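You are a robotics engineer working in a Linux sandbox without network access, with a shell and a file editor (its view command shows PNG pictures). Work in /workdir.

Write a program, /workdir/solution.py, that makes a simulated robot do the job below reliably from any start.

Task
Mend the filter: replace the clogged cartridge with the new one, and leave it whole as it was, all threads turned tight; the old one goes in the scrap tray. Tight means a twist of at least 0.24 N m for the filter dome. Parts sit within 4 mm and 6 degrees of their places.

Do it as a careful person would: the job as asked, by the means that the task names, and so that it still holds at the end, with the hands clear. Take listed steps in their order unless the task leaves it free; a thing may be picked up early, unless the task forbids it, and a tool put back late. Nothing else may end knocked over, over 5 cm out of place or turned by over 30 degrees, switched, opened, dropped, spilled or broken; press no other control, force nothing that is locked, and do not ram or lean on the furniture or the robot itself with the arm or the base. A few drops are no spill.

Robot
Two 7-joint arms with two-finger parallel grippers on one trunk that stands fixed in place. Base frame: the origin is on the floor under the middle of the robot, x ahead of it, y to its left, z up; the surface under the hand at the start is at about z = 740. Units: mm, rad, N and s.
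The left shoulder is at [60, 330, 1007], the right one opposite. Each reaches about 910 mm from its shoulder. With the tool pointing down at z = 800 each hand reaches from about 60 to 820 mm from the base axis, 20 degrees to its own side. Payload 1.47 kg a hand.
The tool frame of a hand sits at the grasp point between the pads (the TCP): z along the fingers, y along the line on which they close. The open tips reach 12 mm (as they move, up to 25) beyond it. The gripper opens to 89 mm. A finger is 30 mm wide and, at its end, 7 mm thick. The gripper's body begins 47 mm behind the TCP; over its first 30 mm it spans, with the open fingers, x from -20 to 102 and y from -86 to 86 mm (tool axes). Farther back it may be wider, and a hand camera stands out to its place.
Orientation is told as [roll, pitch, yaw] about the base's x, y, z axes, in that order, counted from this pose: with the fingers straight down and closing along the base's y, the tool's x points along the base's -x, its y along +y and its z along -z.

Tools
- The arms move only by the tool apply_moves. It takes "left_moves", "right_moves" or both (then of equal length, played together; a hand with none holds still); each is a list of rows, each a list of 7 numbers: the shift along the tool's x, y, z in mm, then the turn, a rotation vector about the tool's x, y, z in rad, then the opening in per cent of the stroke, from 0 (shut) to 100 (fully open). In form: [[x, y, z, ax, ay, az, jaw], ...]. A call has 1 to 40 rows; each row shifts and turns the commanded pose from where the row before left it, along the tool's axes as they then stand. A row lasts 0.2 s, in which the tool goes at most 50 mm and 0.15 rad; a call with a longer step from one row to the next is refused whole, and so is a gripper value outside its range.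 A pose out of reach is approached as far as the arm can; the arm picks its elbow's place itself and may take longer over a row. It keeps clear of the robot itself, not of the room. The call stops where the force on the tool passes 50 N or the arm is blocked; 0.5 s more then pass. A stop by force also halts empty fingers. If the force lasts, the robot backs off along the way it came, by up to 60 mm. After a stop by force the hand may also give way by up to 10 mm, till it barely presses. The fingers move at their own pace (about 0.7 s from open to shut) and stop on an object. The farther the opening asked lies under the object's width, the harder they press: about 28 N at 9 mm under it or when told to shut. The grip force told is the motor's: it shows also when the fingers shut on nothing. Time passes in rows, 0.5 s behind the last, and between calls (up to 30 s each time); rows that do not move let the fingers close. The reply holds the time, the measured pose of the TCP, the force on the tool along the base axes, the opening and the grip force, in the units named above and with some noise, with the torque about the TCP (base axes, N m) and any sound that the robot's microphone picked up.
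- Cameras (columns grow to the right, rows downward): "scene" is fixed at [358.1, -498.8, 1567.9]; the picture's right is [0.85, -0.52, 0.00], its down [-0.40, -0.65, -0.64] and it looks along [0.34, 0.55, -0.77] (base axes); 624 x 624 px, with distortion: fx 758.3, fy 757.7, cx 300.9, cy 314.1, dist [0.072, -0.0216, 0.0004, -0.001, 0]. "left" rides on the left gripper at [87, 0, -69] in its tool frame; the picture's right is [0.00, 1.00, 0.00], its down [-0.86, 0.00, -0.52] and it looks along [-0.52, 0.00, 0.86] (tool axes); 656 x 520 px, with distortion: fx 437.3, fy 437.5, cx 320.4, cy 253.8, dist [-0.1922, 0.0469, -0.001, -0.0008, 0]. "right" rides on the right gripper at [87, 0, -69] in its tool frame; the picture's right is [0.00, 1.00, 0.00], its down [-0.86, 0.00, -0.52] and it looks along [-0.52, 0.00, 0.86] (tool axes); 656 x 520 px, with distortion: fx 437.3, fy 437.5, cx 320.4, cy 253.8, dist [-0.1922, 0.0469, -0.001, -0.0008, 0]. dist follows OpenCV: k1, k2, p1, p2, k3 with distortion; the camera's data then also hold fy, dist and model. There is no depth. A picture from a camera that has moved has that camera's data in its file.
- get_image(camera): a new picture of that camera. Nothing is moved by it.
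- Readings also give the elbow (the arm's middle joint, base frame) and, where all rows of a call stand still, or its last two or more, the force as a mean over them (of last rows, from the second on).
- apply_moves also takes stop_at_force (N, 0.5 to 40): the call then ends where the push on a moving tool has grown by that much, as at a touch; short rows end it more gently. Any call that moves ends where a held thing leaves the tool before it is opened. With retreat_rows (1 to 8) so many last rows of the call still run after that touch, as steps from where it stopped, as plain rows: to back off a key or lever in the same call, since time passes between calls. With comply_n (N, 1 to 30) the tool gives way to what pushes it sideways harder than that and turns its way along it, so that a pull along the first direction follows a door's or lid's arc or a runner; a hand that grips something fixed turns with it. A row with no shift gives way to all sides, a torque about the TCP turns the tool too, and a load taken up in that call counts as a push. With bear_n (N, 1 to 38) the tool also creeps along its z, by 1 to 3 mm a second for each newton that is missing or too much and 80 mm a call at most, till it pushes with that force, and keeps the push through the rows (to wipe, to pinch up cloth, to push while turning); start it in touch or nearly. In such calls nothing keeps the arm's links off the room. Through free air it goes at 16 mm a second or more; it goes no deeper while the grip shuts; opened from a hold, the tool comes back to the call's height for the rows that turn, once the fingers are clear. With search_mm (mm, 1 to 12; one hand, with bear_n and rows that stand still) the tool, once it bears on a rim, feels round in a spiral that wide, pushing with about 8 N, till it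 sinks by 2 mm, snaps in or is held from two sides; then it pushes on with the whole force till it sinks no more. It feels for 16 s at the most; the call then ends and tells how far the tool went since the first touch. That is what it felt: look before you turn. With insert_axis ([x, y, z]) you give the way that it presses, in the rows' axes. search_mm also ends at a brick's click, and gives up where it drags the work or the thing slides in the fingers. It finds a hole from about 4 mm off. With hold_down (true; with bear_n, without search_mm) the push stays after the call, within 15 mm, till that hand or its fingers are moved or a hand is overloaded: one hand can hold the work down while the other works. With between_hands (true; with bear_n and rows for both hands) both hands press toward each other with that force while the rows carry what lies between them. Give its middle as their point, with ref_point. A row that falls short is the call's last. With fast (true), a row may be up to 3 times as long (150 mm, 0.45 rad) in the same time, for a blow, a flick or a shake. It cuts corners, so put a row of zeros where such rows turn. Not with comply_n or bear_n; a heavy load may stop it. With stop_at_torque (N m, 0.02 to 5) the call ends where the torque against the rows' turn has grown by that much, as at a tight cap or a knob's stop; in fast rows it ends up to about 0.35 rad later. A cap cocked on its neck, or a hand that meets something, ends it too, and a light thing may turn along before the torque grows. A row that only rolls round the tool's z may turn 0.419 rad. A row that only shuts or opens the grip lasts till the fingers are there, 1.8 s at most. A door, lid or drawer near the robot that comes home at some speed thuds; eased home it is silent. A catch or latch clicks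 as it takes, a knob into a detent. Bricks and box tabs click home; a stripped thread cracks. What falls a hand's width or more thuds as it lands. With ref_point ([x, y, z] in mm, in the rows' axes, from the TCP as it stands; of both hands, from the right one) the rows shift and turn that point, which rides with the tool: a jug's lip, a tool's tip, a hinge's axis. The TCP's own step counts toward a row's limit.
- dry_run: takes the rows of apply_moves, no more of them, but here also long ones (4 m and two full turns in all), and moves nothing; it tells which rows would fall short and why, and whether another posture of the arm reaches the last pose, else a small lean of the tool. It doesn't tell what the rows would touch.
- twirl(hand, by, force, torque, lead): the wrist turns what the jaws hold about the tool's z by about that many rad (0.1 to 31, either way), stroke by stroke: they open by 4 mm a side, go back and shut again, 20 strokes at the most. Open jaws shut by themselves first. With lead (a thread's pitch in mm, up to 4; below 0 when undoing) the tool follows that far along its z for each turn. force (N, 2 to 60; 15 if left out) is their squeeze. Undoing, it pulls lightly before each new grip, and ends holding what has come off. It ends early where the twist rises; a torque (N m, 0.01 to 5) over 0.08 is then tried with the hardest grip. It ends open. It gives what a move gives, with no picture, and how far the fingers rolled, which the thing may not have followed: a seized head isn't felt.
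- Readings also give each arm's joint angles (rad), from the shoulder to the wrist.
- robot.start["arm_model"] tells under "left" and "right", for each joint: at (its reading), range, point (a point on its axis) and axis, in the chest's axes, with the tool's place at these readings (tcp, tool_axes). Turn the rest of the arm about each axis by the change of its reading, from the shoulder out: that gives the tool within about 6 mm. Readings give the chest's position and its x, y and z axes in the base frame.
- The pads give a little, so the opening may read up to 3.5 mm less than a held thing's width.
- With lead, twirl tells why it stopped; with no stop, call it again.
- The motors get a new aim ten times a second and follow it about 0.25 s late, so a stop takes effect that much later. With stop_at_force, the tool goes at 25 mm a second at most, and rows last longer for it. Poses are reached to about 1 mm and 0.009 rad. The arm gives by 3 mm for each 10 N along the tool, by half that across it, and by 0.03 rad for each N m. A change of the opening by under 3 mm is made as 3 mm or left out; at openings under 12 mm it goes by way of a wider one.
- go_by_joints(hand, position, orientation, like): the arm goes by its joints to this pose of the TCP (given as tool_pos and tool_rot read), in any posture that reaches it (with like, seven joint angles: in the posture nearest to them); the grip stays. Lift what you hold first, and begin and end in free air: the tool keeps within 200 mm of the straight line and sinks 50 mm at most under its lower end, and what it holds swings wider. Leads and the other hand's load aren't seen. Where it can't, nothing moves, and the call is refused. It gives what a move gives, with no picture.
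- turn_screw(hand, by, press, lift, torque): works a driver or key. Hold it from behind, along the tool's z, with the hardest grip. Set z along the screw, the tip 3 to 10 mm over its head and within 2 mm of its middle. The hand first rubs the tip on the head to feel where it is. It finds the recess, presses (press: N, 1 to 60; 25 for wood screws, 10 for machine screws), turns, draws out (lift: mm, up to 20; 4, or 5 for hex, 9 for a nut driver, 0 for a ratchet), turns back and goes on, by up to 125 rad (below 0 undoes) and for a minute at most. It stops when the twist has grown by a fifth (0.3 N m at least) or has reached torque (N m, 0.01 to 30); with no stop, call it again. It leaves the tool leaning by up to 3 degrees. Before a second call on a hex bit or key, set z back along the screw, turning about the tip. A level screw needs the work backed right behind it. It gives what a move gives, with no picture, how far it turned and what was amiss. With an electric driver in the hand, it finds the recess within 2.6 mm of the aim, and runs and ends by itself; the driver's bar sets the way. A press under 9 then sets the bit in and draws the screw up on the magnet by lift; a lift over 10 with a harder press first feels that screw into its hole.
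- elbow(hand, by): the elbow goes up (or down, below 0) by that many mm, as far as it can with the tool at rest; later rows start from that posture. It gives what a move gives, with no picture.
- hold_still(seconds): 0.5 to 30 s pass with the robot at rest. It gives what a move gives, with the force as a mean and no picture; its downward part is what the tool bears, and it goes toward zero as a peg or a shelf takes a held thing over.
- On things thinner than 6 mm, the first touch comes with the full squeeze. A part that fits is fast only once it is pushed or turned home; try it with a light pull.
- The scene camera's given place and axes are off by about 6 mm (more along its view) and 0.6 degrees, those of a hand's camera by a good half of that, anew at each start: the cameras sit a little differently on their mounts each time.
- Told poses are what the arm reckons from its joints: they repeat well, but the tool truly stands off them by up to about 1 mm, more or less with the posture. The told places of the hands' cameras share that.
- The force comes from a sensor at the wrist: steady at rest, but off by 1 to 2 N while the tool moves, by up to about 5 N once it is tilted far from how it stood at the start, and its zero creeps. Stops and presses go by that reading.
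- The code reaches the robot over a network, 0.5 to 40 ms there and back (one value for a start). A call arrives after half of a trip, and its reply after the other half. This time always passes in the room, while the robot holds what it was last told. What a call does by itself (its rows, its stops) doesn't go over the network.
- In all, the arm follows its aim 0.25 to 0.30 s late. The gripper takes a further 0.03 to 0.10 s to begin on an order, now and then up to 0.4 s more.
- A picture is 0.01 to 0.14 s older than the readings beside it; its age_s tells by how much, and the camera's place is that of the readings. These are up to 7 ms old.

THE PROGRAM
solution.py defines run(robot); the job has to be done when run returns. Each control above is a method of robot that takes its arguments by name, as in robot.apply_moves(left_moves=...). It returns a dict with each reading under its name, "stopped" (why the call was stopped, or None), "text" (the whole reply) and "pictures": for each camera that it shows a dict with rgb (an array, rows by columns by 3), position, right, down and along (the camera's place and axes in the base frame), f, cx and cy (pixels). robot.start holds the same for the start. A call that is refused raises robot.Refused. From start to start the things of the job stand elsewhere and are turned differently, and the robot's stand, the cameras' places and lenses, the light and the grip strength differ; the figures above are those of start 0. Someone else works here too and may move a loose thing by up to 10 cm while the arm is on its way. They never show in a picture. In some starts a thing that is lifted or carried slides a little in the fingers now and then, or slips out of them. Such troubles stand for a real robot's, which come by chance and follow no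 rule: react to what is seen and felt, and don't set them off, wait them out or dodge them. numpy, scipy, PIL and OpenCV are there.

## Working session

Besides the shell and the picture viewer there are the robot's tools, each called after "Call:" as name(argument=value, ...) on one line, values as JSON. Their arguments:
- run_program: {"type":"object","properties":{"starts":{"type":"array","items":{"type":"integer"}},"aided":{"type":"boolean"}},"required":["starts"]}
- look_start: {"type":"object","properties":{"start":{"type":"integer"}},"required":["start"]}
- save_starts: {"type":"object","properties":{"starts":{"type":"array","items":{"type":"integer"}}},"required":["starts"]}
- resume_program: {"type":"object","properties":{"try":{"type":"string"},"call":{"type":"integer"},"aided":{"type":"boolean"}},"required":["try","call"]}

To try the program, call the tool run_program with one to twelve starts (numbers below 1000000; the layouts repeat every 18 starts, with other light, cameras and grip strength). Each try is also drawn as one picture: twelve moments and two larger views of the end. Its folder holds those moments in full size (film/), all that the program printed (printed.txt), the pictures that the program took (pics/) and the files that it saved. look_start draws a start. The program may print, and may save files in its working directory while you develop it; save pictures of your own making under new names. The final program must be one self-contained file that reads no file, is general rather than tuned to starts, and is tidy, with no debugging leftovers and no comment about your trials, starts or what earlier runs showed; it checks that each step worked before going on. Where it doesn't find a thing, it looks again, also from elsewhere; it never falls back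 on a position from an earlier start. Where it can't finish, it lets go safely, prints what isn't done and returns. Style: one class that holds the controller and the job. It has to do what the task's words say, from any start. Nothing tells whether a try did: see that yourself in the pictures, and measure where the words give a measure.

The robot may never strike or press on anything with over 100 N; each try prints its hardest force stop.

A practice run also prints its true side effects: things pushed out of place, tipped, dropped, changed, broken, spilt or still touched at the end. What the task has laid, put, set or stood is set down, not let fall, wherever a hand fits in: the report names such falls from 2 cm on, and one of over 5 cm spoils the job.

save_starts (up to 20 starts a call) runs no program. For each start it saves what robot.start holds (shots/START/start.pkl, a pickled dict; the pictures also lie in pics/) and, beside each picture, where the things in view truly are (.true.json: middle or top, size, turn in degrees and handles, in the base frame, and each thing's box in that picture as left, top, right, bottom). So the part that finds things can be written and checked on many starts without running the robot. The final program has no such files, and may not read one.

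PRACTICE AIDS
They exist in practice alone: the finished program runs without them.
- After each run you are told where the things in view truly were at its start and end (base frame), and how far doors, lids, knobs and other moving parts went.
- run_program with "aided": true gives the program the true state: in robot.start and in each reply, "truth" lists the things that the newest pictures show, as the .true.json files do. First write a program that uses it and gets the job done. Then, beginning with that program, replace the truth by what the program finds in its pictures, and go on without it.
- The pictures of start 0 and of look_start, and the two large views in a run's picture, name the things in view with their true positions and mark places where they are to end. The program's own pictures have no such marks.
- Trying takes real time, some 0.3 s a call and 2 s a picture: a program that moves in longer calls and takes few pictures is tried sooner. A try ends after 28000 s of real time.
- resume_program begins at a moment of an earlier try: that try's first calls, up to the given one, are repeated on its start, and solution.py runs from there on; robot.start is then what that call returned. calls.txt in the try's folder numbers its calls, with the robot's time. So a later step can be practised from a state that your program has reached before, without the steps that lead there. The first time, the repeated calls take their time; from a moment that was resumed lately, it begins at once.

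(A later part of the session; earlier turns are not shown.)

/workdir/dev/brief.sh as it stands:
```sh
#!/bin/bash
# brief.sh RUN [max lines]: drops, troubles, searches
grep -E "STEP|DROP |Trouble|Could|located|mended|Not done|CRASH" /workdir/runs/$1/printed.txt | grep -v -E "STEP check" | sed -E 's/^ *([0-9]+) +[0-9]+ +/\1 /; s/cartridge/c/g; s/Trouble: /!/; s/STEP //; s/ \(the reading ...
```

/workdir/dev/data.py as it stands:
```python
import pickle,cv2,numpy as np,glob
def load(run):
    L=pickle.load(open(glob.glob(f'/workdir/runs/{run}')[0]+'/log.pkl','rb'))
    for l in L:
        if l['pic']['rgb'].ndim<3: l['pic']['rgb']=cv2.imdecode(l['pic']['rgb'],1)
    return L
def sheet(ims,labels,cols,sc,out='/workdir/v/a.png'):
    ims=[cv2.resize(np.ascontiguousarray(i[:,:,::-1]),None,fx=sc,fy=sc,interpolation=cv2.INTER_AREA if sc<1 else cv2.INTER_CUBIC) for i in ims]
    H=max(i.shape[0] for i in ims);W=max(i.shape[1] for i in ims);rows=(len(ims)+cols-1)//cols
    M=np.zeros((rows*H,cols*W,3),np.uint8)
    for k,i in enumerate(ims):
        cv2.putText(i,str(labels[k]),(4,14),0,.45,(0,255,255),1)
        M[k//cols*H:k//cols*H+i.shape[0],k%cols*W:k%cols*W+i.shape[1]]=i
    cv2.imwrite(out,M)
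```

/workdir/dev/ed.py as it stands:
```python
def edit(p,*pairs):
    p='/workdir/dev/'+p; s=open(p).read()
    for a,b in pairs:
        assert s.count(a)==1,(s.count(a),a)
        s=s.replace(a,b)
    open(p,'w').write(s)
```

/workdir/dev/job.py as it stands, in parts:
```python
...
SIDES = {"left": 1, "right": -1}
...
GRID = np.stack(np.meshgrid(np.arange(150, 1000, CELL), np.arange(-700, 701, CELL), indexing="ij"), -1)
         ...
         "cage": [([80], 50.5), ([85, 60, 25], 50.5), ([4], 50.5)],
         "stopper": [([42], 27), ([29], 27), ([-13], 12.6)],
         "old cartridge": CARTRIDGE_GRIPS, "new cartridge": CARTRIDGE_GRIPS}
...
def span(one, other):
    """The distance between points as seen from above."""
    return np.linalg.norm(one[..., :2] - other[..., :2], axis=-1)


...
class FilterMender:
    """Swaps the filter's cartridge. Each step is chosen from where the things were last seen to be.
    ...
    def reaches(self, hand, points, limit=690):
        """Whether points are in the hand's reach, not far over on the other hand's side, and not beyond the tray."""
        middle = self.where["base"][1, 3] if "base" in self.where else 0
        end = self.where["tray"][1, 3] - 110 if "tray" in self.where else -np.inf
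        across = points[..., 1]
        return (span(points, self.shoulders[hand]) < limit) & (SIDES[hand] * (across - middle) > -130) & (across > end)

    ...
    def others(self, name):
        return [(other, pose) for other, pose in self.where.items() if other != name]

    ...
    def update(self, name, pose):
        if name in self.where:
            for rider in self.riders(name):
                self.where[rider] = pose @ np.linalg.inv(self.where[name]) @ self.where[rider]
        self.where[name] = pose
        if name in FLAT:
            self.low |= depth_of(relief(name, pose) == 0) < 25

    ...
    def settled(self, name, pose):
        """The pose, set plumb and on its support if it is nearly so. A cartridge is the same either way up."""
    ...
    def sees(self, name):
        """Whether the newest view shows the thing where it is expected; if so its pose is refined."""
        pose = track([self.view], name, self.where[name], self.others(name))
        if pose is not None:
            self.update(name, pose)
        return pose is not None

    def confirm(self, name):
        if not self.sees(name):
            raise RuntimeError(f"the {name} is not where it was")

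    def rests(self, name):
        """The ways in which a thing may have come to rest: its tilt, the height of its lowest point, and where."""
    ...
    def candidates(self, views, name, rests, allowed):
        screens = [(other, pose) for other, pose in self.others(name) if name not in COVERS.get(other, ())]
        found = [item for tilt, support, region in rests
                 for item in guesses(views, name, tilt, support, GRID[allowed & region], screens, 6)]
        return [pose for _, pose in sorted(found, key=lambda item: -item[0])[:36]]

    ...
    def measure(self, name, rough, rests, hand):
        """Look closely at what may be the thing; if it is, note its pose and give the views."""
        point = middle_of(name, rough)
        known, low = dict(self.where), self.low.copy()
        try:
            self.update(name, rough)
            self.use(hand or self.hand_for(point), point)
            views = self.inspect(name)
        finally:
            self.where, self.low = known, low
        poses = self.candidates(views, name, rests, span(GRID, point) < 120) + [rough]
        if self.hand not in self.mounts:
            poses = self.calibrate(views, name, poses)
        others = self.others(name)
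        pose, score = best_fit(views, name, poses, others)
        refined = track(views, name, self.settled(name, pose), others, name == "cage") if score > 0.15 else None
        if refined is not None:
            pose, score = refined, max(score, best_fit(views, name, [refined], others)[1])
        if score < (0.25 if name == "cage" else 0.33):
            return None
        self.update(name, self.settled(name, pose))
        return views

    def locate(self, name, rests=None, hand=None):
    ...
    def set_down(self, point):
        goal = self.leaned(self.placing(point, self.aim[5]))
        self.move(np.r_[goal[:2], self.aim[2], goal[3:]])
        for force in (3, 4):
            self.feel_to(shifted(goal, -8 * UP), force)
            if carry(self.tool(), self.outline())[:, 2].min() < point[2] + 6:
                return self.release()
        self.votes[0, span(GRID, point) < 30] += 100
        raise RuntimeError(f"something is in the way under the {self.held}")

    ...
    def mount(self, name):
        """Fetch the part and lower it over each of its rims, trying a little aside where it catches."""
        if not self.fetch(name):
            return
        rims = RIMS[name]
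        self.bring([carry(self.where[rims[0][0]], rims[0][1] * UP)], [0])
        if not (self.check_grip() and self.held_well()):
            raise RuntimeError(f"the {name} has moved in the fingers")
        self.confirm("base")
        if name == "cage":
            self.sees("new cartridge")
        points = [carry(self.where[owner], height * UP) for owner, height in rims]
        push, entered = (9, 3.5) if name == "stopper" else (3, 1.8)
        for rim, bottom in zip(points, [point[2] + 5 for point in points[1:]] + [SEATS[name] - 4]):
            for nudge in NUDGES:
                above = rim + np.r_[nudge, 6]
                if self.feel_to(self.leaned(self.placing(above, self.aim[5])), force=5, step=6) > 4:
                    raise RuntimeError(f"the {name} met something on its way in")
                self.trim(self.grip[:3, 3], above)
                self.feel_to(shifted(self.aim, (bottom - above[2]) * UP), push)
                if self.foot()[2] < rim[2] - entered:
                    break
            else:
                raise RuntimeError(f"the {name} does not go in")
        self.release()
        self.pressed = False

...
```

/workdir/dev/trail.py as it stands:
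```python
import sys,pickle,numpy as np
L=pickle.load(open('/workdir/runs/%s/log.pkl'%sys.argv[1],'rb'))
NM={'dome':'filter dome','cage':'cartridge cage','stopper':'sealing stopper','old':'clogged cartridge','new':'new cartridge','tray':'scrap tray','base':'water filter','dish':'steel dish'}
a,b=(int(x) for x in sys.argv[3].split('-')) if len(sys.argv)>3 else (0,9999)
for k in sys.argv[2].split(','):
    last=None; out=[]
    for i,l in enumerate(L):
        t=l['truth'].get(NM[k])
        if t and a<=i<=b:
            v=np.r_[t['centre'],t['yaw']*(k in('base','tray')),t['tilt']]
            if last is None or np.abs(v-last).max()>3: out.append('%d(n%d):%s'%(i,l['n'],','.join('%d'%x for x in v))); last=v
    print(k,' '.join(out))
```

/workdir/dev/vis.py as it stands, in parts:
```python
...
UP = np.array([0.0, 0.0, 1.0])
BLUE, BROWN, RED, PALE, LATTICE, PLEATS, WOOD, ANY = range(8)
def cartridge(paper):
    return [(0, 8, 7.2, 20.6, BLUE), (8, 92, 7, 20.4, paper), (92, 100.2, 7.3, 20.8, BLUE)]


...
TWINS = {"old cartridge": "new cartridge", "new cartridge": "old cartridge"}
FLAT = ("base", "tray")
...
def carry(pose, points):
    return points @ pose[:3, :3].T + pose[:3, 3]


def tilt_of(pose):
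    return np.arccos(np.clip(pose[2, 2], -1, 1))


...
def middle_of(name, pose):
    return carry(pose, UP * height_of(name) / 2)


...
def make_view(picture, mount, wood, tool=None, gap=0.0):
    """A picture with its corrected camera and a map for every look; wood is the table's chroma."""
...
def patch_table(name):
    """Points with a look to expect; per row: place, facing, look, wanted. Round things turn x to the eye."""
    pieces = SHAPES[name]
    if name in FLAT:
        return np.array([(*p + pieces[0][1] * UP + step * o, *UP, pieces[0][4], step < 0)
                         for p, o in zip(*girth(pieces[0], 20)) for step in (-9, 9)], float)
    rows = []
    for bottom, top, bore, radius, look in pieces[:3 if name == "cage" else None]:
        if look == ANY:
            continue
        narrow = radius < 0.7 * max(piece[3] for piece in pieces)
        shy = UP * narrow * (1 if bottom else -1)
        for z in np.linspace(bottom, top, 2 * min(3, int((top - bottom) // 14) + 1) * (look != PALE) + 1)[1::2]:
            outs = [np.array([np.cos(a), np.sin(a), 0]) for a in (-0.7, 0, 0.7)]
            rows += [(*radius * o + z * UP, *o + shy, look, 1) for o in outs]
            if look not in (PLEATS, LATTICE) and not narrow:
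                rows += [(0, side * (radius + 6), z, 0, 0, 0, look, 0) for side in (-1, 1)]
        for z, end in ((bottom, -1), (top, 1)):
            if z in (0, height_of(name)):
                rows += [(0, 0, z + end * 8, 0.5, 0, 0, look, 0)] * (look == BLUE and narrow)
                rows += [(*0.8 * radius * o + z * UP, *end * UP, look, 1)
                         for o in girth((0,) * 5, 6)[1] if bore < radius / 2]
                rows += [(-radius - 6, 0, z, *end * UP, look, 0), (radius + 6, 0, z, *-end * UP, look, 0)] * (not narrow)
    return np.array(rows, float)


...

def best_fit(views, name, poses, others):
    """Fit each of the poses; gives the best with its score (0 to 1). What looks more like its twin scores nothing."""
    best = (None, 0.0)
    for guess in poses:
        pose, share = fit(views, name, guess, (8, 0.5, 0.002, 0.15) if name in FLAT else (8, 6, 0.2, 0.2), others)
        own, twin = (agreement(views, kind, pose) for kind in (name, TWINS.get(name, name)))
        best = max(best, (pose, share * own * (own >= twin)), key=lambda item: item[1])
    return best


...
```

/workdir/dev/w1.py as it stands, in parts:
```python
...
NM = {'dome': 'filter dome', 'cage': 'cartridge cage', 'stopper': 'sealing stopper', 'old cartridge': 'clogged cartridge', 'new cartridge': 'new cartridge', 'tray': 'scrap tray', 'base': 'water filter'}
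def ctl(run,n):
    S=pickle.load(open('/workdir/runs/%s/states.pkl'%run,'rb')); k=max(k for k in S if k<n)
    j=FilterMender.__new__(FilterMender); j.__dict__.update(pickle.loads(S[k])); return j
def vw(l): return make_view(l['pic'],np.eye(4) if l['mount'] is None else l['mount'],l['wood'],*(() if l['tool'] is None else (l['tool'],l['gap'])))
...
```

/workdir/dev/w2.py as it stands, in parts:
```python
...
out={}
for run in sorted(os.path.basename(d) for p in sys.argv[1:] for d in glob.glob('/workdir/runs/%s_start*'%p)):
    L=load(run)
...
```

```bash
cd /workdir; for s in 68 69 70 71 72 73; do echo "== $s"; dev/brief.sh 033_start$s 45 5; done
```

```text
== 68
25 clear_away dome
46 clear_away cage
67 scrap old c
88 scrap old c
109 mount new c
130 mount cage
143 DEV DROP cage row 11 of 18
!the cage slipped out of the fingers
198 located cage True pic63 [633.5, 190.9, 765.7] ERR [0.3, -0.5, -0.3] tilt 90/90
216 located stopper True pic72 [686.5, 113.9, 841.2] 
216 clear_away stopper
!the stopper is not where it was
229 clear_away stopper
!the fingers met something on the way to the stopper
246 clear_away stopper
!the fingers met something on the way to the stopper
263 clear_away stopper
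!the fingers met something on the way to the stopper
280 clear_away stopper
!the fingers met something on the way to the stopper
325 located stopper True pic116 [686.2, 113.0, 841.7] 
325 clear_away stopper
!the fingers met something on the way to the stopper
342 clear_away stopper
!the fingers met something on the way to the stopper
387 located stopper True pic142 [686.2, 112.4, 842.0] 
387 clear_away stopper
!the fingers met something on the way to the stopper
404 clear_away stopper
!the stopper is not where it was
484 located stopper True pic186 [357.4, 513.5, 769.0] ERR [-0.1, -0.2, 1.2] tilt 177/180
484 mount cage
506 mount cage
534 mount stopper
570 located stopper True pic207 [431.4, 356.6, 744.4] ERR [0.6, 0.5, 0.1] tilt 61/63
570 mount stopper
!the base is not where it was
606 mount stopper
!the fingers missed the stopper
634 located stopper True pic228 [477.8, 312.8, 754.8] ERR [0.0, 0.5, -0.3] tilt 95/94
634 mount stopper
656 mount dome
677 tighten
711 end
The filter is mended.
== 69
25 clear_away dome
46 clear_away cage
64 scrap old c
83 scrap old c
103 mount new c
127 mount cage
141 DEV DROP cage row 13 of 19
!the cage slipped out of the fingers
159 located cage True pic45 [609.5, 21.3, 763.7] ERR [-0.5, -0.7, 0.4] tilt 0/0
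167 mount cage
188 mount dome
210 tighten
245 end
The filter is mended.
== 70
25 clear_away dome
46 clear_away cage
64 scrap old c
84 mount new c
106 mount cage
119 DEV DROP cage row 8 of 16
!the cage slipped out of the fingers
138 located cage True pic40 [641.5, 146.9, 765.4] ERR [0.4, -0.3, -0.7] tilt 90/90
157 located stopper True pic49 [446.8, 180.0, 768.7] ERR [-0.4, -0.3, 0.9] tilt 177/180
157 mount cage
181 mount cage
208 mount stopper
!the fingers missed the stopper
227 mount stopper
!something is in the way under the stopper
Could not set the part aside: something is in the way under the stopper
Could not set the part aside: something is in the way under the stopper
Could not set the part aside: something is in the way under the stopper
290 located stopper True pic82 [349.8, 33.0, 755.0] ERR [-0.2, -1.2, 0.0] tilt 94/94
290 mount stopper
!the base is not where it was
323 mount stopper
!the stopper slipped out of the fingers
389 located stopper True pic117 [565.4, -297.5, 821.8] 
389 mount stopper
!the fingers met something on the way to the stopper
407 mount stopper
!the fingers met something on the way to the stopper
425 mount stopper
!the fingers met something on the way to the stopper
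443 mount stopper
!the fingers met something on the way to the stopper
461 mount stopper
!the fingers met something on the way to the stopper
479 mount stopper
!the fingers met something on the way to the stopper
497 mount stopper
!the fingers met something on the way to the stopper
515 mount stopper
!the fingers met something on the way to the stopper
Not done: the stopper is not in its place; the dome is not in its place; the dome is not tight
== 71
25 clear_away dome
47 clear_away cage
65 scrap old c
86 mount new c
105 mount cage
117 DEV DROP cage row 7 of 16
!the cage slipped out of the fingers
133 located cage True pic39 [489.2, -87.5, 765.5] ERR [-0.8, 1.4, -0.8] tilt 90/90
281 located stopper False pic106 None 
281 mount cage
302 mount cage
450 located stopper False pic172 None 
573 located stopper False pic228 None 
701 located stopper False pic284 None 
CRASH Traceback (most recent call last):
== 72
26 clear_away dome
!the dome slipped out of the fingers
60 located dome True pic20 [453.1, 32.7, 740.0] ERR [-0.9, -0.3, 0.3] tilt 0/0
72 clear_away cage
93 scrap old c
112 scrap old c
134 mount new c
153 mount cage
163 DEV DROP cage row 8 of 16
!the cage slipped out of the fingers
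241 located cage True pic81 [560.0, 160.1, 764.8] ERR [-0.2, -0.3, -0.8] tilt 90/90
261 located stopper True pic90 [556.6, 386.3, 744.1] ERR [-0.7, 0.1, -1.4] tilt 62/63
261 mount cage
282 mount cage
307 mount stopper
327 press stopper
338 mount dome
359 tighten
393 end
The filter is mended.
== 73
26 clear_away dome
49 clear_away cage
69 scrap old c
88 mount new c
109 mount cage
120 DEV DROP cage row 12 of 19
!the cage slipped out of the fingers
265 located cage False pic98 None 
383 located stopper False pic155 None 
525 located cage False pic219 None 
663 located cage False pic283 None 
677 located cage True pic289 [470.0, -160.4, 765.7] ERR [0.2, 0.1, -0.8] tilt 91/90
677 mount cage
700 mount cage
CRASH Traceback (most recent call last):
```

```bash
cd /workdir && awk '/DEV DROP cage/{f=1} f{print} /located cage/{if(f) exit}' runs/033_start73/printed.txt | grep -v travel | cut -c1-130 | head -50; cd dev; python3 trail.py 033_start73 cage 30-300 | cut -c1-600
```

```text
 120   279 DEV DROP cage row 12 of 19
      [121 apply_moves] heard: thud
      [122 apply_moves] heard: thud, thud, thud, thud
 123   289     cmd apply_moves at [473.8, -62.3, 992.5, -0.0, 0.01, -0.26] miss [-19.196, -0.508, 0.284, -0.001, 0.003, -0.026] F 
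Trouble: the cage slipped out of the fingers
 123   289 RECOVER
 126   294 STEP check cage
 128   297   pic35 sees cage False sh 0.28/0.31 ag 0.21 at [493.1, -60.2, 766.0] tilt 0.0 moved [0.0, 0.0, 0.0] ERR [55.1, 139.8, 
 128   297  locate cage
    best_fit cage 1 views 36 poses q 0.29 ([425.0, -215.0, 765.0], 92) 1.1s
    best_fit cage 4 views 37 poses q 0.18 ([424.0, -214.0, 766.0], 90) 4.4s
    best_fit cage 1 views 36 poses q 0.37 ([674.0, -352.0, 782.0], 117) 0.9s
    best_fit cage 4 views 4 poses q 0.08 ([651.0, -407.0, 788.0], 179) 1.0s
    best_fit cage 1 views 36 poses q 0.26 ([453.0, -179.0, 788.0], 173) 0.9s
    best_fit cage 4 views 37 poses q 0.17 ([454.0, -179.0, 793.0], 179) 4.5s
    best_fit cage 1 views 36 poses q 0.24 ([466.0, -51.0, 796.0], 68) 1.0s
    best_fit cage 4 views 37 poses q 0.09 ([439.0, -168.0, 787.0], 177) 3.6s
    best_fit cage 1 views 36 poses q 0.23 ([755.0, 50.0, 799.0], 38) 1.0s
    best_fit cage 4 views 14 poses q 0.08 ([747.0, 162.0, 793.0], 34) 1.3s
    best_fit cage 1 views 36 poses q 0.30 ([715.0, 82.0, 797.0], 43) 1.0s
    best_fit cage 4 views 13 poses q 0.07 ([751.0, 184.0, 795.0], 32) 1.4s
    best_fit cage 1 views 36 poses q 0.31 ([695.0, 195.0, 798.0], 35) 2.1s
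    best_fit cage 4 views 12 poses q 0.08 ([743.0, 90.0, 789.0], 1) 1.1s
    best_fit cage 1 views 36 poses q 0.21 ([807.0, 365.0, 766.0], 95) 1.1s
    best_fit cage 4 views 9 poses q 0.05 ([864.0, 389.0, 787.0], 4) 0.9s
    best_fit cage 1 views 36 poses q 0.28 ([710.0, 141.0, 796.0], 38) 1.0s
    best_fit cage 4 views 13 poses q 0.05 ([745.0, 37.0, 794.0], 32) 1.2s
    best_fit cage 1 views 36 poses q 0.27 ([725.0, 3.0, 800.0], 39) 1.0s
    best_fit cage 4 views 11 poses q 0.05 ([758.0, 42.0, 785.0], 1) 1.2s
    best_fit cage 1 views 36 poses q 0.25 ([623.0, -385.0, 775.0], 86) 1.1s
    best_fit cage 4 views 2 poses q 0.07 ([646.0, -405.0, 789.0], 179) 0.2s
    best_fit cage 1 views 36 poses q 0.23 ([427.0, -91.0, 828.0], 37) 1.0s
    best_fit cage 4 views 37 poses q 0.14 ([453.0, -180.0, 787.0], 179) 3.8s
    best_fit cage 1 views 36 poses q 0.18 ([742.0, -147.0, 798.0], 43) 0.8s
    best_fit cage 4 views 4 poses q 0.05 ([849.0, -167.0, 795.0], 32) 0.4s
    best_fit cage 1 views 36 poses q 0.17 ([782.0, -119.0, 781.0], 69) 1.0s
    best_fit cage 4 views 11 poses q 0.08 ([829.0, -172.0, 796.0], 33) 0.9s
 265   640  located cage False pic98 None 
cage 30(n101):370,-189,790,0,0 34(n119):370,-189,838,0,0 35(n128):438,-200,766,0,90 292(n690):437,-199,834,0,90 293(n694):370,-191,839,0,1 294(n700):369,-191,790,0,0 297(n710):369,-191,838,0,0 298(n713):493,-61,963,0,0 299(n727):493,-60,816,0,0
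```

```bash
cd /workdir && awk '/STEP mount stopper/{f=1} f{print} /located stopper True pic117/{if(f) exit}' runs/033_start70/printed.txt | grep -v -E "travel|best_fit|STEP check|sees (base|dome|cage|new)" | cut -c1-175 | head -70
```

```text
 208   450 STEP mount stopper
 211   454   pic60 sees stopper True sh 0.60/0.69 ag 0.84 at [446.9, 179.9, 768.7] tilt 176.8 moved [0.1, -0.1, -0.0] ERR [-0.4, -0.4, 0.9] tilt 177/180
 212   457   feel [446.6, 180.3, 781.9] short 0.5 F [-0.4, 1.4, -0.2] 
 213   457   pic61 sees stopper True sh 0.55/0.68 ag 0.81 at [448.5, 181.5, 766.3] tilt 177.8 moved [1.6, 1.6, -2.4] ERR [0.8, 1.9, -1.5] tilt 178/180
 216   461   shut 21.6 [448.1, 180.6, 780.3, 0.32, -0.08, 1.33] F [-1.4, 1.8, 3.2]
Trouble: the fingers missed the stopper
 216   461 RECOVER
 227   481   pic65 sees stopper True sh 0.49/0.67 ag 0.86 at [448.8, 179.3, 769.6] tilt 177.8 moved [0.3, -2.2, 3.3] 
 227   481 STEP mount stopper
 230   484   pic66 sees stopper True sh 0.63/0.72 ag 0.92 at [449.7, 179.9, 767.5] tilt 177.8 moved [0.9, 0.6, -2.1] 
 231   487   feel [449.4, 178.1, 780.7] short 1.4 F [-0.5, 1.2, 0.0] 
 232   487   pic67 sees stopper True sh 0.60/0.70 ag 0.66 at [450.5, 181.6, 766.6] tilt 177.8 moved [0.8, 1.7, -0.9] 
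 236   492   shut 13.7 [449.5, 181.1, 780.7, 0.32, -0.08, 1.33] F [-1.0, 1.2, 2.7]
 237   494   feel [449.7, 181.8, 791.6] short 1.3 F [-0.6, 1.0, -0.4] foot [449.9, 182.5, 777.5]
 239   496   pic68 sees stopper True sh 0.62/0.85 ag 0.67 at [450.0, 180.8, 800.1] tilt 177.9 moved [-0.4, -1.5, 2.5] ERR [0.2, -1.7, 1.3] tilt 178/180
 242   500   pic69 sees stopper True sh 0.76/0.80 ag 0.65 at [444.9, 176.6, 791.3] tilt 90.2 moved [2.2, -0.3, 0.0] ERR [1.1, -0.7, 0.2] tilt 90/88
 244   504   feel [458.3, 177.4, 768.4] short 22.7 F [-0.3, 0.1, 2.3] foot [444.3, 176.0, 768.1]
 245   505   feel [458.0, 177.5, 768.1] short 22.4 F [-0.9, 0.6, 2.0] foot [444.0, 176.1, 767.8]
Trouble: something is in the way under the stopper
 245   505 RECOVER
 249   514   pic70 sees stopper True sh 0.72/0.77 ag 0.65 at [403.4, 373.5, 790.7] tilt 89.8 moved [-1.1, 1.5, -0.0] ERR [-0.8, 0.4, 0.8] tilt 90/92
 251   517   feel [396.4, 384.2, 768.7] short 23.0 F [-1.2, -2.8, -0.7] foot [403.3, 371.9, 768.5]
 252   518   feel [396.6, 384.2, 768.2] short 22.5 F [-1.0, -2.5, -0.7] foot [403.5, 371.9, 767.9]
Could not set the part aside: something is in the way under the stopper
 256   525   pic71 sees stopper True sh 0.75/0.81 ag 0.61 at [568.1, 163.0, 791.9] tilt 90.0 moved [1.5, 2.1, -0.0] ERR [1.3, 1.0, 0.9] tilt 90/93
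 258   529   feel [573.8, 175.2, 772.5] short 26.8 F [-0.5, -2.5, 1.7] foot [566.8, 163.0, 772.3]
 259   530   feel [574.9, 174.6, 771.8] short 26.1 F [-0.4, -2.5, 2.5] foot [567.9, 162.3, 771.5]
Could not set the part aside: something is in the way under the stopper
 263   539   pic72 sees stopper True sh 0.71/0.75 ag 0.62 at [365.3, 41.5, 791.8] tilt 90.0 moved [-2.2, -2.3, -0.0] ERR [-1.7, -1.4, 0.8] tilt 90/93
 265   543   feel [356.5, 35.5, 768.3] short 22.6 F [-0.5, 3.6, -0.3] foot [368.6, 42.7, 768.1]
 266   544   feel [356.3, 35.6, 768.3] short 22.6 F [-1.4, 3.6, -1.2] foot [368.5, 42.7, 768.1]
Could not set the part aside: something is in the way under the stopper
 267   545   feel [356.6, 35.8, 768.3] short 28.3 F [-0.9, 3.6, -0.8] foot [368.8, 42.9, 768.0]
 271   549   pic73 sees stopper False sh 0.08/0.08 ag 0.31 at [368.8, 42.9, 768.0] tilt 90.3 moved [0.0, 0.0, 0.0] ERR [18.7, 8.9, 13.9] tilt 90/94
      [274 elbow] left hand out of reach, approached as far as the arm can: row 1
 280   569   pic77 sees stopper False sh 0.09/0.10 ag 0.33 at [368.8, 42.9, 768.0] tilt 90.3 moved [0.0, 0.0, 0.0] ERR [18.7, 8.9, 13.9] tilt 90/94
 280   569  locate stopper
 290   589  located stopper True pic82 [349.8, 33.0, 755.0] ERR [-0.2, -1.2, 0.0] tilt 94/94
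 290   589 STEP mount stopper
 293   599   pic83 sees stopper True sh 0.70/0.74 ag 0.99 at [349.3, 32.9, 755.1] tilt 94.2 moved [-0.5, -0.0, 0.0] ERR [-0.7, -1.2, 0.1] tilt 94/94
 294   602   feel [380.5, 49.5, 769.6] short 1.3 F [-0.7, -0.5, 0.6] 
 295   602   pic84 sees stopper True sh 0.63/0.76 ag 0.75 at [350.5, 33.2, 756.8] tilt 97.2 moved [1.2, 0.3, 1.7] ERR [0.4, -0.8, 1.1] tilt 97/94
 299   607   shut 27.6 [381.4, 50.8, 769.4, -0.17, 0.29, 3.66] F [-0.9, -0.7, 0.5]
 300   608   feel [381.1, 50.8, 781.7] short 0.4 F [-0.7, -0.7, 0.0] foot [350.2, 33.2, 769.1]
 302   611   pic85 sees stopper True sh 0.80/0.90 ag 0.67 at [349.3, 31.7, 902.6] tilt 97.2 moved [-0.6, -1.1, -0.6] ERR [-0.8, -0.4, 0.9] tilt 97/94
 305   617   pic86 sees stopper True sh 0.75/0.79 ag 0.68 at [564.2, -19.9, 897.6] tilt 0.4 moved [-0.3, -0.8, 0.0] ERR [1.2, 0.1, -0.5] tilt 0/3
Trouble: the base is not where it was
 305   617 RECOVER
 309   626   pic87 sees stopper True sh 0.52/0.62 ag 0.65 at [370.7, 485.1, 772.4] tilt 0.2 moved [0.1, -0.8, 0.9] ERR [-0.4, 0.1, 0.3] tilt 0/3
 311   630   feel [360.7, 498.7, 777.8] short 12.1 F [-1.4, -2.2, -0.5] foot [370.3, 484.7, 744.1]
 315   634   pic88 sees stopper True sh 0.42/0.84 ag 0.97 at [369.5, 481.9, 740.4] tilt 0.0 moved [-0.7, -2.7, -3.6] ERR [-0.5, -0.1, 0.3] tilt 0/0
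 323   654   pic92 sees stopper True sh 0.91/0.95 ag 0.92 at [369.6, 480.2, 740.4] tilt 0.0 moved [0.1, -1.7, 0.0] ERR [-0.4, -1.8, 0.3] tilt 0/0
 323   654 STEP mount stopper
 326   657   pic93 sees stopper True sh 0.83/0.88 ag 0.97 at [369.9, 480.3, 740.4] tilt 0.0 moved [0.4, 0.1, -0.0] ERR [-0.1, -1.7, 0.3] tilt 0/0
 327   660   feel [370.5, 480.4, 782.2] short 0.6 F [-0.6, 0.1, -0.2] 
 328   660   pic94 sees stopper True sh 0.51/0.72 ag 0.83 at [370.5, 480.5, 739.2] tilt 0.0 moved [0.6, 0.2, -1.2] ERR [0.5, -1.5, -1.0] tilt 0/0
 331   664   shut 27.6 [370.4, 480.6, 780.6, 0.0, 0.0, 1.25] F [-0.9, 0.0, -0.3]
 332   665   feel [370.6, 480.6, 793.2] short 0.6 F [-1.1, 0.1, -0.7] foot [370.7, 480.5, 752.6]
 334   667   pic95 sees stopper True sh 0.76/0.78 ag 0.77 at [370.9, 480.2, 769.8] tilt 0.1 moved [0.4, -0.2, -0.0] ERR [-0.1, -0.8, -0.4] tilt 0/2
      [336 apply_moves] stopped in row 11 (left hand): the held thing left the tool; the commanded pose is now the measured one
 337   674     cmd apply_moves at [527.6, 358.6, 839.6, 0.0, -0.01, 0.82] miss [-36.922, 377.476, -98.006, 0.004, 0.001, 0.922] F [-0.9, 0.0, -0.7] T [0.01, -0.13, -0.01] gap 
Trouble: the stopper slipped out of the fingers
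 337   674 RECOVER
      [343 elbow] left hand out of reach, approached as far as the arm can: row 1
 349   693   pic99 sees stopper False sh 0.08/0.09 ag 0.01 at [564.3, -18.6, 850.6] tilt 0.0 moved [0.0, 0.0, 0.0] 
 349   693  locate stopper
 389   780  located stopper True pic117 [565.4, -297.5, 821.8] 
```

```bash
cd /workdir/dev && cat > w5.py <<'E'
import sys
from w1 import *
from data import sheet
run=sys.argv[1]; L=load(run); ims=[]; T=[]
for i in map(int,sys.argv[2].split(',')):
    v=vw(L[i]); lk=v['looks']
    ims+=[L[i]['pic']['rgb'],(255*np.dstack([lk[PALE],lk[LATTICE],lk[BLUE]])).astype(np.uint8)]; T+=[str(i),'pale R lattice G']
sheet(ims,T,4,0.48)
E
python3 w5.py 033_start73 36,37,38,39,40,45
```

```text
(no output)
```

View /workdir/v/a.png

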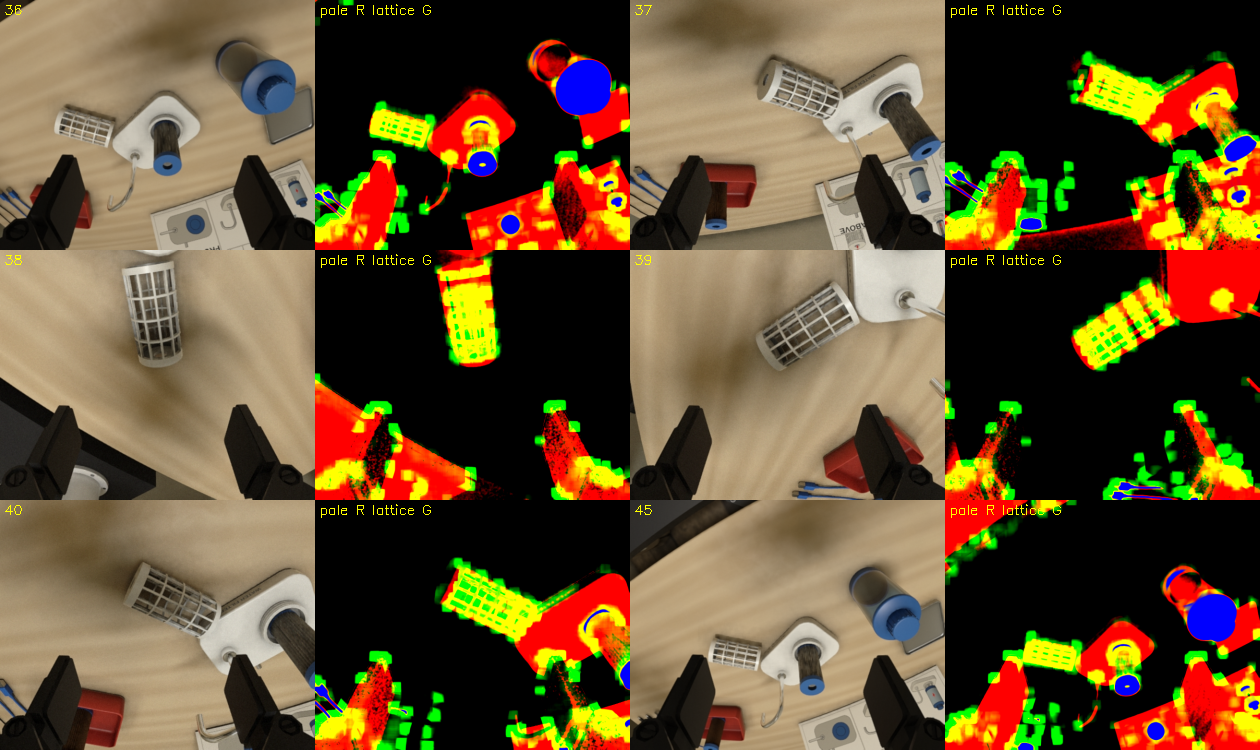

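```bash
cd /workdir/dev && cat > b0.py <<'E'
# collect search cases from the logs into v/cases/*.pkl
import sys,os,pickle,glob,numpy as np
from w1 import *
os.makedirs('/workdir/v/cases',exist_ok=True); rng=np.random.default_rng(0); cnt={}
for d in sorted(sum([glob.glob('/workdir/runs/%s_start*'%r) for r in sys.argv[1:]],[])):
    run=os.path.basename(d)
    if not os.path.exists(d+'/log.pkl'): continue
    L=pickle.load(open(d+'/log.pkl','rb')); seen={}
    for i,l in enumerate(L):
        if not l['tag'].startswith('check') or l['tool'] is None: continue
        name=l['tag'][6:]
        if name in FLAT: continue
        wide=l['tool'][2,3]>1015 and name not in l['where'] and l['tool'][2,2]<-0.99
        close=i+3<len(L) and l['tool'][2,2]>-0.97 and all(L[i+k]['tag']==l['tag'] and L[i+k]['tool'] is not None and name in L[i+k]['where'] for k in range(4))
        if not(wide or close): continue
        V=L[i:i+(4 if close else 1)]
        t=next((x['truth'][NM[name]] for x in V if NM[name] in x['truth']),None)
        if close and t and span(np.array(t['centre']),middle_of(name,l['where'][name]))>100: t=None
        key=(name,close,None if t is None else tuple(np.round(np.array(t['centre'])/10)))
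        seen[key]=seen.get(key,0)+1
        if seen[key]>(3 if t else 4): continue
        S=pickle.load(open(d+'/states.pkl','rb')); st=S[max(k for k in S if k<l['n'])]
        pickle.dump(dict(name=name,close=close,V=V,t=t,state=st),open('/workdir/v/cases/%s_%03d_%s.pkl'%(run,i,name[:3]),'wb'))
        k=(name,close,t is not None); cnt[k]=cnt.get(k,0)+1
print(cnt)
E
python3 b0.py 023 029 033; du -sh ../v/cases; df -h /workdir | tail -1
```

```text
{('cage', np.False_, True): 48, ('cage', True, True): 45, ('cage', True, False): 39, ('stopper', np.False_, True): 24, ('stopper', True, True): 19, ('old cartridge', np.False_, True): 24, ('old cartridge', True, False): 16, ('new cartridge', np.False_, True): 15, ('new cartridge', True, False): 13, ('old cartridge', True, True): 13, ('new cartridge', True, True): 14, ('dome', np.False_, True): 11, ('dome', True, True): 11, ('old cartridge', np.False_, False): 8, ('stopper', np.False_, False): 20, ('stopper', True, False): 27, ('cage', np.False_, False): 2, ('new cartridge', np.False_, False): 5}
689M	../v/cases
/dev/vda        252G   12G   70G  15% /
```

```bash
cd /workdir/dev && cat > e_.py <<'E'
from ed import edit
edit('job.py',
('''        poses = self.candidates(views, name, rests, span(GRID, point) < 120) + [rough]
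        if self.hand not in self.mounts:
''','''        return views if self.identify(views, name, rough, rests) else None

    def identify(self, views, name, rough, rests):
        """Whether close views show the thing near its rough pose; if so its pose is noted."""
        poses = self.candidates(views, name, rests, span(GRID, middle_of(name, rough)) < 120) + [rough]
        if self.hand not in self.mounts:
'''),
('''        if score < (0.25 if name == "cage" else 0.33):
            return None
        self.update(name, self.settled(name, pose))
        return views
''','''        if score < (0.25 if name == "cage" else 0.33):
            return False
        self.update(name, self.settled(name, pose))
        return True
'''),
('''"stopper": [([42], 27), ([29], 27), ([-13], 12.6)],''','''"stopper": [([42], 27), ([29], 27), ([-16], 12.6)],'''),
('''[:, 2].min() < point[2] + 6:''','''[:, 2].min() < point[2] + 10:'''),
('''        self.confirm("base")
        if name == "cage":
            self.sees("new cartridge")
''','''        if not any([self.sees(thing) for thing in dict.fromkeys(("base", rims[0][0]))]):
            raise RuntimeError("the filter is not where it was")
'''))
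edit('vis.py',
('''def best_fit(views, name, poses, others):
    """Fit each of the poses; gives the best with its score (0 to 1). What looks more like its twin scores nothing."""
''','''def in_cartridge(point, others):
    places = [carry(np.linalg.inv(pose), point) for name, pose in others if name in TWINS]
    return any(np.hypot(x, y) < 20 and -2 < z < 102 for x, y, z in places)


def best_fit(views, name, poses, others):
    """Fit each of the poses; gives the best with its score (0 to 1).

    What looks more like its twin scores nothing, nor does a stopper that is but the cap of a cartridge."""
'''),
('''        best = max(best, (pose, share * own * (own >= twin)), key=lambda item: item[1])
''','''        if own >= twin and not (name == "stopper" and in_cartridge(carry(pose, 22 * UP), others)):
            best = max(best, (pose, share * own), key=lambda item: item[1])
'''))
E
python3 e_.py; cp vis.py vis_a.py; cat > e_.py <<'E'
from ed import edit
edit('vis.py',
('''            if look not in (PLEATS, LATTICE) and not narrow:
                rows += [(0, side * (radius + 6), z, 0, 0, 0, look, 0) for side in (-1, 1)]
''','''            if look != PLEATS and not narrow:
                rows += [(0, side * (radius + 6), z, 0, 0, 0, PALE if look == LATTICE else look, 0) for side in (-1, 1)]
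'''),
('''                rows += [(-radius - 6, 0, z, *end * UP, look, 0), (radius + 6, 0, z, *-end * UP, look, 0)] * (not narrow)
''','''                rows += [(side * (radius + 4), 0, z + 5 * end, 0.3, 0, -side * end, look, 0)
                         for side in (-1, 1) if not narrow]
'''))
E
python3 e_.py; cat > b1.py <<'E'
# b1.py visfile pattern out : benchmark of the search
import sys,glob,pickle,time,os,numpy as np
exec(open(sys.argv[1]).read()); exec(open('job.py').read())
cv2.setNumThreads(1)
def vw(l):
    p=dict(l['pic']); p['rgb']=cv2.imdecode(p['rgb'],1) if p['rgb'].ndim<3 else p['rgb']
    return make_view(p,np.eye(4) if l['mount'] is None else l['mount'],l['wood'],*(() if l['tool'] is None else (l['tool'],l['gap'])))
_b=best_fit; Q=[]
def best_fit(*a):
    r=_b(*a); Q.append(r[1]); return r
out=open(sys.argv[3],'w')
for f in sorted(glob.glob('/workdir/v/cases/'+sys.argv[2])):
    c=pickle.load(open(f,'rb')); name,t,l=c['name'],c['t'],c['V'][0]
    j=FilterMender.__new__(FilterMender); j.__dict__.update(pickle.loads(c['state'])); j.hand=l['cam']
    j.where={k:p for k,p in l['where'].items() if k!=name}
    if 'base' not in j.where: continue
    V=[vw(x) for x in c['V']]; Q.clear()
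    if c['close']:
        ok=j.identify(V,name,l['where'][name],j.rests(name)); p=j.where.get(name); q=max(Q)
    else:
        allowed=np.any([j.reaches(one,GRID,770) for one in SIDES],0)
        p,q=best_fit(V,name,j.candidates(V,name,j.rests(name),allowed),j.others(name))
    e=-1 if t is None or p is None else np.linalg.norm(middle_of(name,p)-t['centre'])
    print(os.path.basename(f)[:-4],'close' if c['close'] else 'wide','T' if t else '-','%.2f'%q,'found' if p is not None else 'none','%.0f'%e,
          '-' if p is None else '%d,%d,%d/%d'%(*middle_of(name,p),np.degrees(tilt_of(p))), '-' if not t else '%d,%d,%d/%d'%(*t['centre'],t['tilt']),file=out,flush=True)
E
grep -n imdecode data.py; (OMP_NUM_THREADS=1 python3 b1.py vis_a.py '*_cag.pkl' ../v/cag_a.txt > ../v/a.log 2>&1 &) ; OMP_NUM_THREADS=1 timeout 570 python3 b1.py vis.py '*_cag.pkl' ../v/cag_b.txt; wc -l ../v/cag_?.txt; cat ../v/a.log
```

```text
5:        if l['pic']['rgb'].ndim<3: l['pic']['rgb']=cv2.imdecode(l['pic']['rgb'],1)
  128 ../v/cag_a.txt
  134 ../v/cag_b.txt
  262 total
```

```bash
cd /workdir/v && sleep 30; cat > ../dev/b2.py <<'E'
import sys,numpy as np
A,B=[{tuple(l.split()[:2]):l.split() for l in open(f)} for f in sys.argv[1:3]]
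def ok(r): return r[2]=='T' and r[4]=='found' and float(r[5])<(4.5 if r[1]=='close' else 30)
for kind in('wide','close'):
    for nm,D in(('A',A),('B',B)):
        R=[r for k,r in D.items() if k[1]==kind and k in A and k in B]
        print(kind,nm,'pos',sum(r[2]=='T' for r in R),'ok',sum(map(ok,R)),'wrong accepted',sum(r[4]=='found' and not ok(r) for r in R) if kind=='close' else '', 'ok q',np.percentile([float(r[3]) for r in R if ok(r)] or [0],[0,10,50]).round(2),'bad q',np.percentile([float(r[3]) for r in R if not ok(r)] or [0],[50,90,100]).round(2))
for k in A:
    if k in B and (ok(A[k])!=ok(B[k]) or len(sys.argv)>3 and not ok(B[k]) and (B[k][2]=='T' or k[1]=='close' and B[k][4]=='found')): print(k[0][1:3]+k[0][9:],k[1],' '.join(A[k][3:4]+A[k][5:7]),'|',' '.join(B[k][3:4]+B[k][5:]))
E
python3 ../dev/b2.py cag_a.txt cag_b.txt all
```

```text
wide A pos 48 ok 24 wrong accepted  ok q [0.25 0.27 0.36] bad q [0.32 0.42 0.64]
wide B pos 48 ok 32 wrong accepted  ok q [0.24 0.3  0.44] bad q [0.27 0.43 0.62]
close A pos 45 ok 35 wrong accepted 1 ok q [0.25 0.29 0.42] bad q [0.08 0.18 0.26]
close B pos 45 ok 41 wrong accepted 1 ok q [0.25 0.27 0.44] bad q [0.07 0.22 0.27]
2354_023_cag close 0.25 -1 - | 0.24 -1 - 616,83,816/0
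2354_027_cag close 0.25 -1 - | 0.26 1 614,82,816/0 616,83,816/0
2354_031_cag wide 0.26 78 684,83,778/110 | 0.26 7 620,83,820/15 616,83,816/0
2354_041_cag wide 0.40 54 628,30,819/35 | 0.33 10 625,85,817/12 616,83,816/0
2354_453_cag wide 0.35 266 735,453,777/69 | 0.37 12 517,327,820/17 507,323,817/1
2354_463_cag wide 0.42 34 505,322,850/19 | 0.30 234 700,450,782/71 507,323,817/1
2354_473_cag wide 0.26 48 506,323,865/16 | 0.18 332 807,462,803/26 507,323,817/1
2355_038_cag wide 0.40 13 503,-61,827/12 | 0.26 30 495,-54,845/16 497,-61,816/0
2355_058_cag wide 0.24 314 715,163,802/34 | 0.24 63 544,-102,814/22 497,-61,816/0
2355_064_cag close 0.26 1 496,-60,816/0 | 0.23 -1 - 497,-61,816/0
2355_491_cag wide 0.33 140 530,147,791/14 | 0.22 138 526,148,792/13 434,49,816/0
2356_021_cag wide 0.35 33 569,118,830/16 | 0.39 14 610,133,815/16 597,129,816/0
2356_027_cag close 0.26 -1 597,129,816/0 | 0.27 -1 597,129,816/0 -
2356_031_cag wide 0.29 29 572,137,803/113 | 0.37 36 630,132,802/75 597,129,816/0
2356_033_cag close 0.17 -1 - | 0.25 -1 - 597,129,816/0
2356_041_cag wide 0.31 38 567,122,839/16 | 0.38 14 611,128,815/16 597,129,816/0
2356_338_cag wide 0.24 457 831,238,796/46 | 0.24 457 831,238,796/46 388,133,816/0
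2358_048_cag wide 0.52 99 776,63,771/91 | 0.51 97 771,68,766/93 688,66,816/0
2358_058_cag wide 0.28 28 682,50,793/52 | 0.31 30 687,65,845/2 688,66,816/0
2358_074_cag close 0.30 1 687,65,816/0 | 0.15 -1 - 688,66,816/0
2359_023_cag close 0.12 -1 - | 0.25 1 681,113,816/0 681,114,816/0
2359_031_cag wide 0.34 98 764,108,765/89 | 0.39 40 718,109,803/84 681,114,816/0
2359_037_cag close 0.13 -1 - | 0.27 1 681,113,816/0 681,114,816/0
2962_048_cag wide 0.26 479 749,133,800/33 | 0.24 406 615,-11,786/174 279,213,766/90
2962_057_cag wide 0.34 363 571,0,788/123 | 0.38 400 612,-4,795/71 279,213,766/90
2962_066_cag wide 0.30 553 756,-63,799/43 | 0.25 364 580,15,822/33 279,213,766/90
2963_059_cag wide 0.29 112 691,230,822/35 | 0.24 220 820,281,804/44 604,271,765/90
2965_063_cag wide 0.41 222 563,-282,790/170 | 0.73 2 439,-100,763/90 440,-100,766/90
3368_041_cag wide 0.26 35 585,226,795/35 | 0.71 1 603,231,765/90 603,232,766/90
3368_042_cag close 0.18 -1 - | 0.63 1 603,231,765/90 603,232,766/90
3368_050_cag wide 0.64 193 751,109,761/89 | 0.62 202 763,108,761/91 603,232,766/90
3370_036_cag wide 0.30 53 587,146,781/108 | 0.59 2 615,189,765/89 614,190,766/90
3372_050_cag wide 0.32 32 548,196,793/33 | 0.74 1 558,211,765/89 558,211,766/90
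3372_051_cag close 0.20 -1 - | 0.63 1 557,210,765/89 558,211,766/90
3372_059_cag wide 0.32 350 771,-65,785/72 | 0.28 38 550,186,793/168 558,211,766/90
3373_037_cag close 0.18 -1 - | 0.52 2 437,-198,765/89 438,-200,766/90
3373_045_cag wide 0.26 34 451,-179,789/172 | 0.63 1 437,-200,765/91 438,-200,766/90
3373_046_cag close 0.17 -1 - | 0.56 1 438,-199,765/90 438,-200,766/90
3373_054_cag wide 0.24 49 449,-154,777/106 | 0.26 22 451,-183,762/87 438,-200,766/90
3373_158_cag close 0.16 -1 - | 0.52 2 437,-198,765/89 438,-200,766/90
```

```bash
cd /workdir/dev && awk '$2=="close" && $5=="none" && $4>0.1' ../v/cag_b.txt | cut -c1-100; (OMP_NUM_THREADS=1 python3 b1.py vis_a.py '*_[sond][tleo][odwm].pkl' ../v/oth_a.txt > ../v/a.log 2>&1 &) ; (OMP_NUM_THREADS=1 python3 b1.py vis.py '*_[sond][tleo][odwm].pkl' ../v/oth_b.txt > ../v/b.log 2>&1 &) ; sleep 560; wc -l ../v/oth_?.txt; cat ../v/?.log
```

```text
023_start54_023_cag close T 0.24 none -1 - 616,83,816/0
023_start55_060_cag close - 0.22 none -1 - -
023_start55_064_cag close T 0.23 none -1 - 497,-61,816/0
023_start56_033_cag close T 0.25 none -1 - 597,129,816/0
023_start58_074_cag close T 0.15 none -1 - 688,66,816/0
023_start59_071_cag close - 0.13 none -1 - -
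033_start68_046_cag close - 0.22 none -1 - -
033_start68_055_cag close - 0.12 none -1 - -
  220 ../v/oth_a.txt
  220 ../v/oth_b.txt
  440 total
```

```bash
cd /workdir/v && python3 ../dev/b2.py oth_a.txt oth_b.txt all; awk '$2=="close" && $5=="none" && $4>0.15' oth_b.txt | cut -c1-100;  awk '$2=="close" && $5=="found" && $4<0.45' oth_b.txt | cut -c1-100
```

```text
wide A pos 74 ok 42 wrong accepted  ok q [0.2  0.55 0.72] bad q [0.35 0.58 0.85]
wide B pos 74 ok 42 wrong accepted  ok q [0.2  0.54 0.72] bad q [0.35 0.6  0.85]
close A pos 57 ok 46 wrong accepted 5 ok q [0.51 0.56 0.66] bad q [0.09 0.2  0.78]
close B pos 57 ok 46 wrong accepted 5 ok q [0.51 0.56 0.66] bad q [0.09 0.19 0.78]
2354_099_old wide 0.00 -1 - | 0.00 -1 - 615,82,814/0
2354_109_old wide 0.11 31 643,78,824/12 | 0.11 31 643,78,824/12 615,82,814/0
2354_119_old wide 0.00 -1 - | 0.00 -1 - 615,82,814/0
2354_388_new close 0.51 -1 641,343,794/0 | 0.51 -1 641,343,794/0 -
2354_392_old wide 0.00 -1 - | 0.00 -1 - 507,324,815/1
2354_525_new wide 0.20 106 520,427,795/29 | 0.16 101 523,421,796/29 507,324,815/1
2354_535_new wide 0.18 99 523,419,793/27 | 0.19 170 619,450,800/37 507,324,815/1
2354_545_new wide 0.16 147 552,461,793/36 | 0.17 306 559,624,782/83 507,324,815/1
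2354_561_new close 0.09 -1 - | 0.09 -1 - 507,324,815/1
2354_621_new close 0.11 -1 - | 0.11 -1 - 507,324,815/1
2354_661_new close 0.10 -1 - | 0.10 -1 - 507,324,815/1
2355_116_old wide 0.27 321 813,-85,775/56 | 0.27 321 813,-85,775/56 496,-62,814/0
2355_126_old wide 0.44 325 817,-83,777/61 | 0.44 325 817,-83,777/61 496,-62,814/0
2355_132_old wide 0.05 57 485,-45,867/0 | 0.05 57 485,-45,867/0 496,-62,814/0
2355_184_old wide 0.14 306 815,-88,772/55 | 0.14 306 815,-88,772/55 515,-44,814/0
2355_190_old wide 0.44 308 818,-80,777/60 | 0.44 308 818,-80,777/60 515,-44,814/0
2355_200_old wide 0.05 297 805,-86,773/48 | 0.05 297 805,-86,773/48 515,-44,814/0
2355_261_old wide 0.16 547 814,-88,774/56 | 0.16 547 814,-88,774/56 408,278,760/90
2355_426_sto close 0.58 -1 345,-281,755/178 | 0.58 -1 345,-281,755/178 -
2355_543_new wide 0.35 331 740,-80,796/39 | 0.35 331 740,-80,796/39 436,48,814/180
2355_553_new wide 0.35 328 736,-82,798/42 | 0.34 328 738,-79,796/39 436,48,814/180
2355_563_new wide 0.60 360 773,-77,801/52 | 0.60 360 773,-77,801/52 436,48,814/180
2355_579_new close 0.07 -1 - | 0.07 -1 - 436,48,814/180
2355_649_new close 0.06 -1 - | 0.07 -1 - 436,48,814/180
2355_715_new close 0.06 -1 - | 0.06 -1 - 436,48,814/180
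2356_099_old wide 0.00 -1 - | 0.00 -1 - 597,129,814/0
2356_101_old wide 0.03 184 535,294,761/89 | 0.04 165 599,285,761/90 597,129,814/0
2356_111_old wide 0.00 -1 - | 0.00 -1 - 597,129,814/0
2356_241_old wide 0.00 -1 - | 0.00 -1 - 390,94,814/0
2356_390_new wide 0.16 77 354,199,798/62 | 0.16 77 354,199,798/62 388,132,814/0
2356_400_new wide 0.13 55 381,173,778/64 | 0.14 60 380,177,775/64 388,132,814/0
2356_402_new close 0.05 -1 - | 0.07 -1 - 388,132,814/0
2356_406_new close 0.07 -1 - | 0.07 -1 - 388,132,814/0
2356_410_new wide 0.10 447 826,213,791/2 | 0.11 266 497,372,777/68 388,132,814/0
2356_446_new close 0.05 -1 - | 0.05 -1 - 388,132,814/0
2357_121_sto close 0.33 -1 539,77,860/6 | 0.33 -1 539,77,860/6 -
2357_177_sto wide 0.31 874 607,663,756/13 | 0.31 874 607,663,756/13 212,896,12/63
2358_116_old wide 0.10 346 756,402,777/68 | 0.10 346 756,402,777/68 687,65,814/0
2358_126_old wide 0.35 93 625,-1,791/42 | 0.35 93 625,-1,791/42 687,65,814/0
2358_132_old close 0.00 -1 - | 0.00 -1 - 687,65,814/0
2358_136_old wide 0.00 -1 - | 0.00 -1 - 687,65,814/0
2358_164_old close 0.00 -1 - | 0.00 -1 - 687,65,814/0
2358_263_sto close 0.44 -1 563,66,755/177 | 0.44 -1 563,66,755/177 -
2358_270_new close 0.78 -1 676,368,794/0 | 0.78 -1 676,368,794/0 -
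3368_068_sto wide 0.46 519 619,65,770/64 | 0.54 519 619,65,770/64 358,514,754/180
3371_044_sto wide 0.54 1333 713,36,748/90 | 0.55 1333 713,36,748/90 -173,-636,14/94
3371_053_sto wide 0.66 1217 743,-316,749/92 | 0.67 1217 743,-316,749/92 -173,-636,14/94
3371_062_sto wide 0.40 1212 585,-208,857/92 | 0.40 1218 598,-212,856/77 -173,-636,14/94
023_start54_527_new close - 0.17 none -1 - -
023_start57_107_sto close - 0.18 none -1 - -
023_start58_259_sto close - 0.16 none -1 - -
033_start68_069_sto close - 0.23 none -1 - -
033_start68_104_sto close - 0.19 none -1 - -
033_start68_113_sto close - 0.20 none -1 - -
033_start70_114_sto close - 0.17 none -1 - -
023_start57_121_sto close - 0.33 found -1 539,77,860/6 -
023_start58_263_sto close - 0.44 found -1 563,66,755/177 -
```

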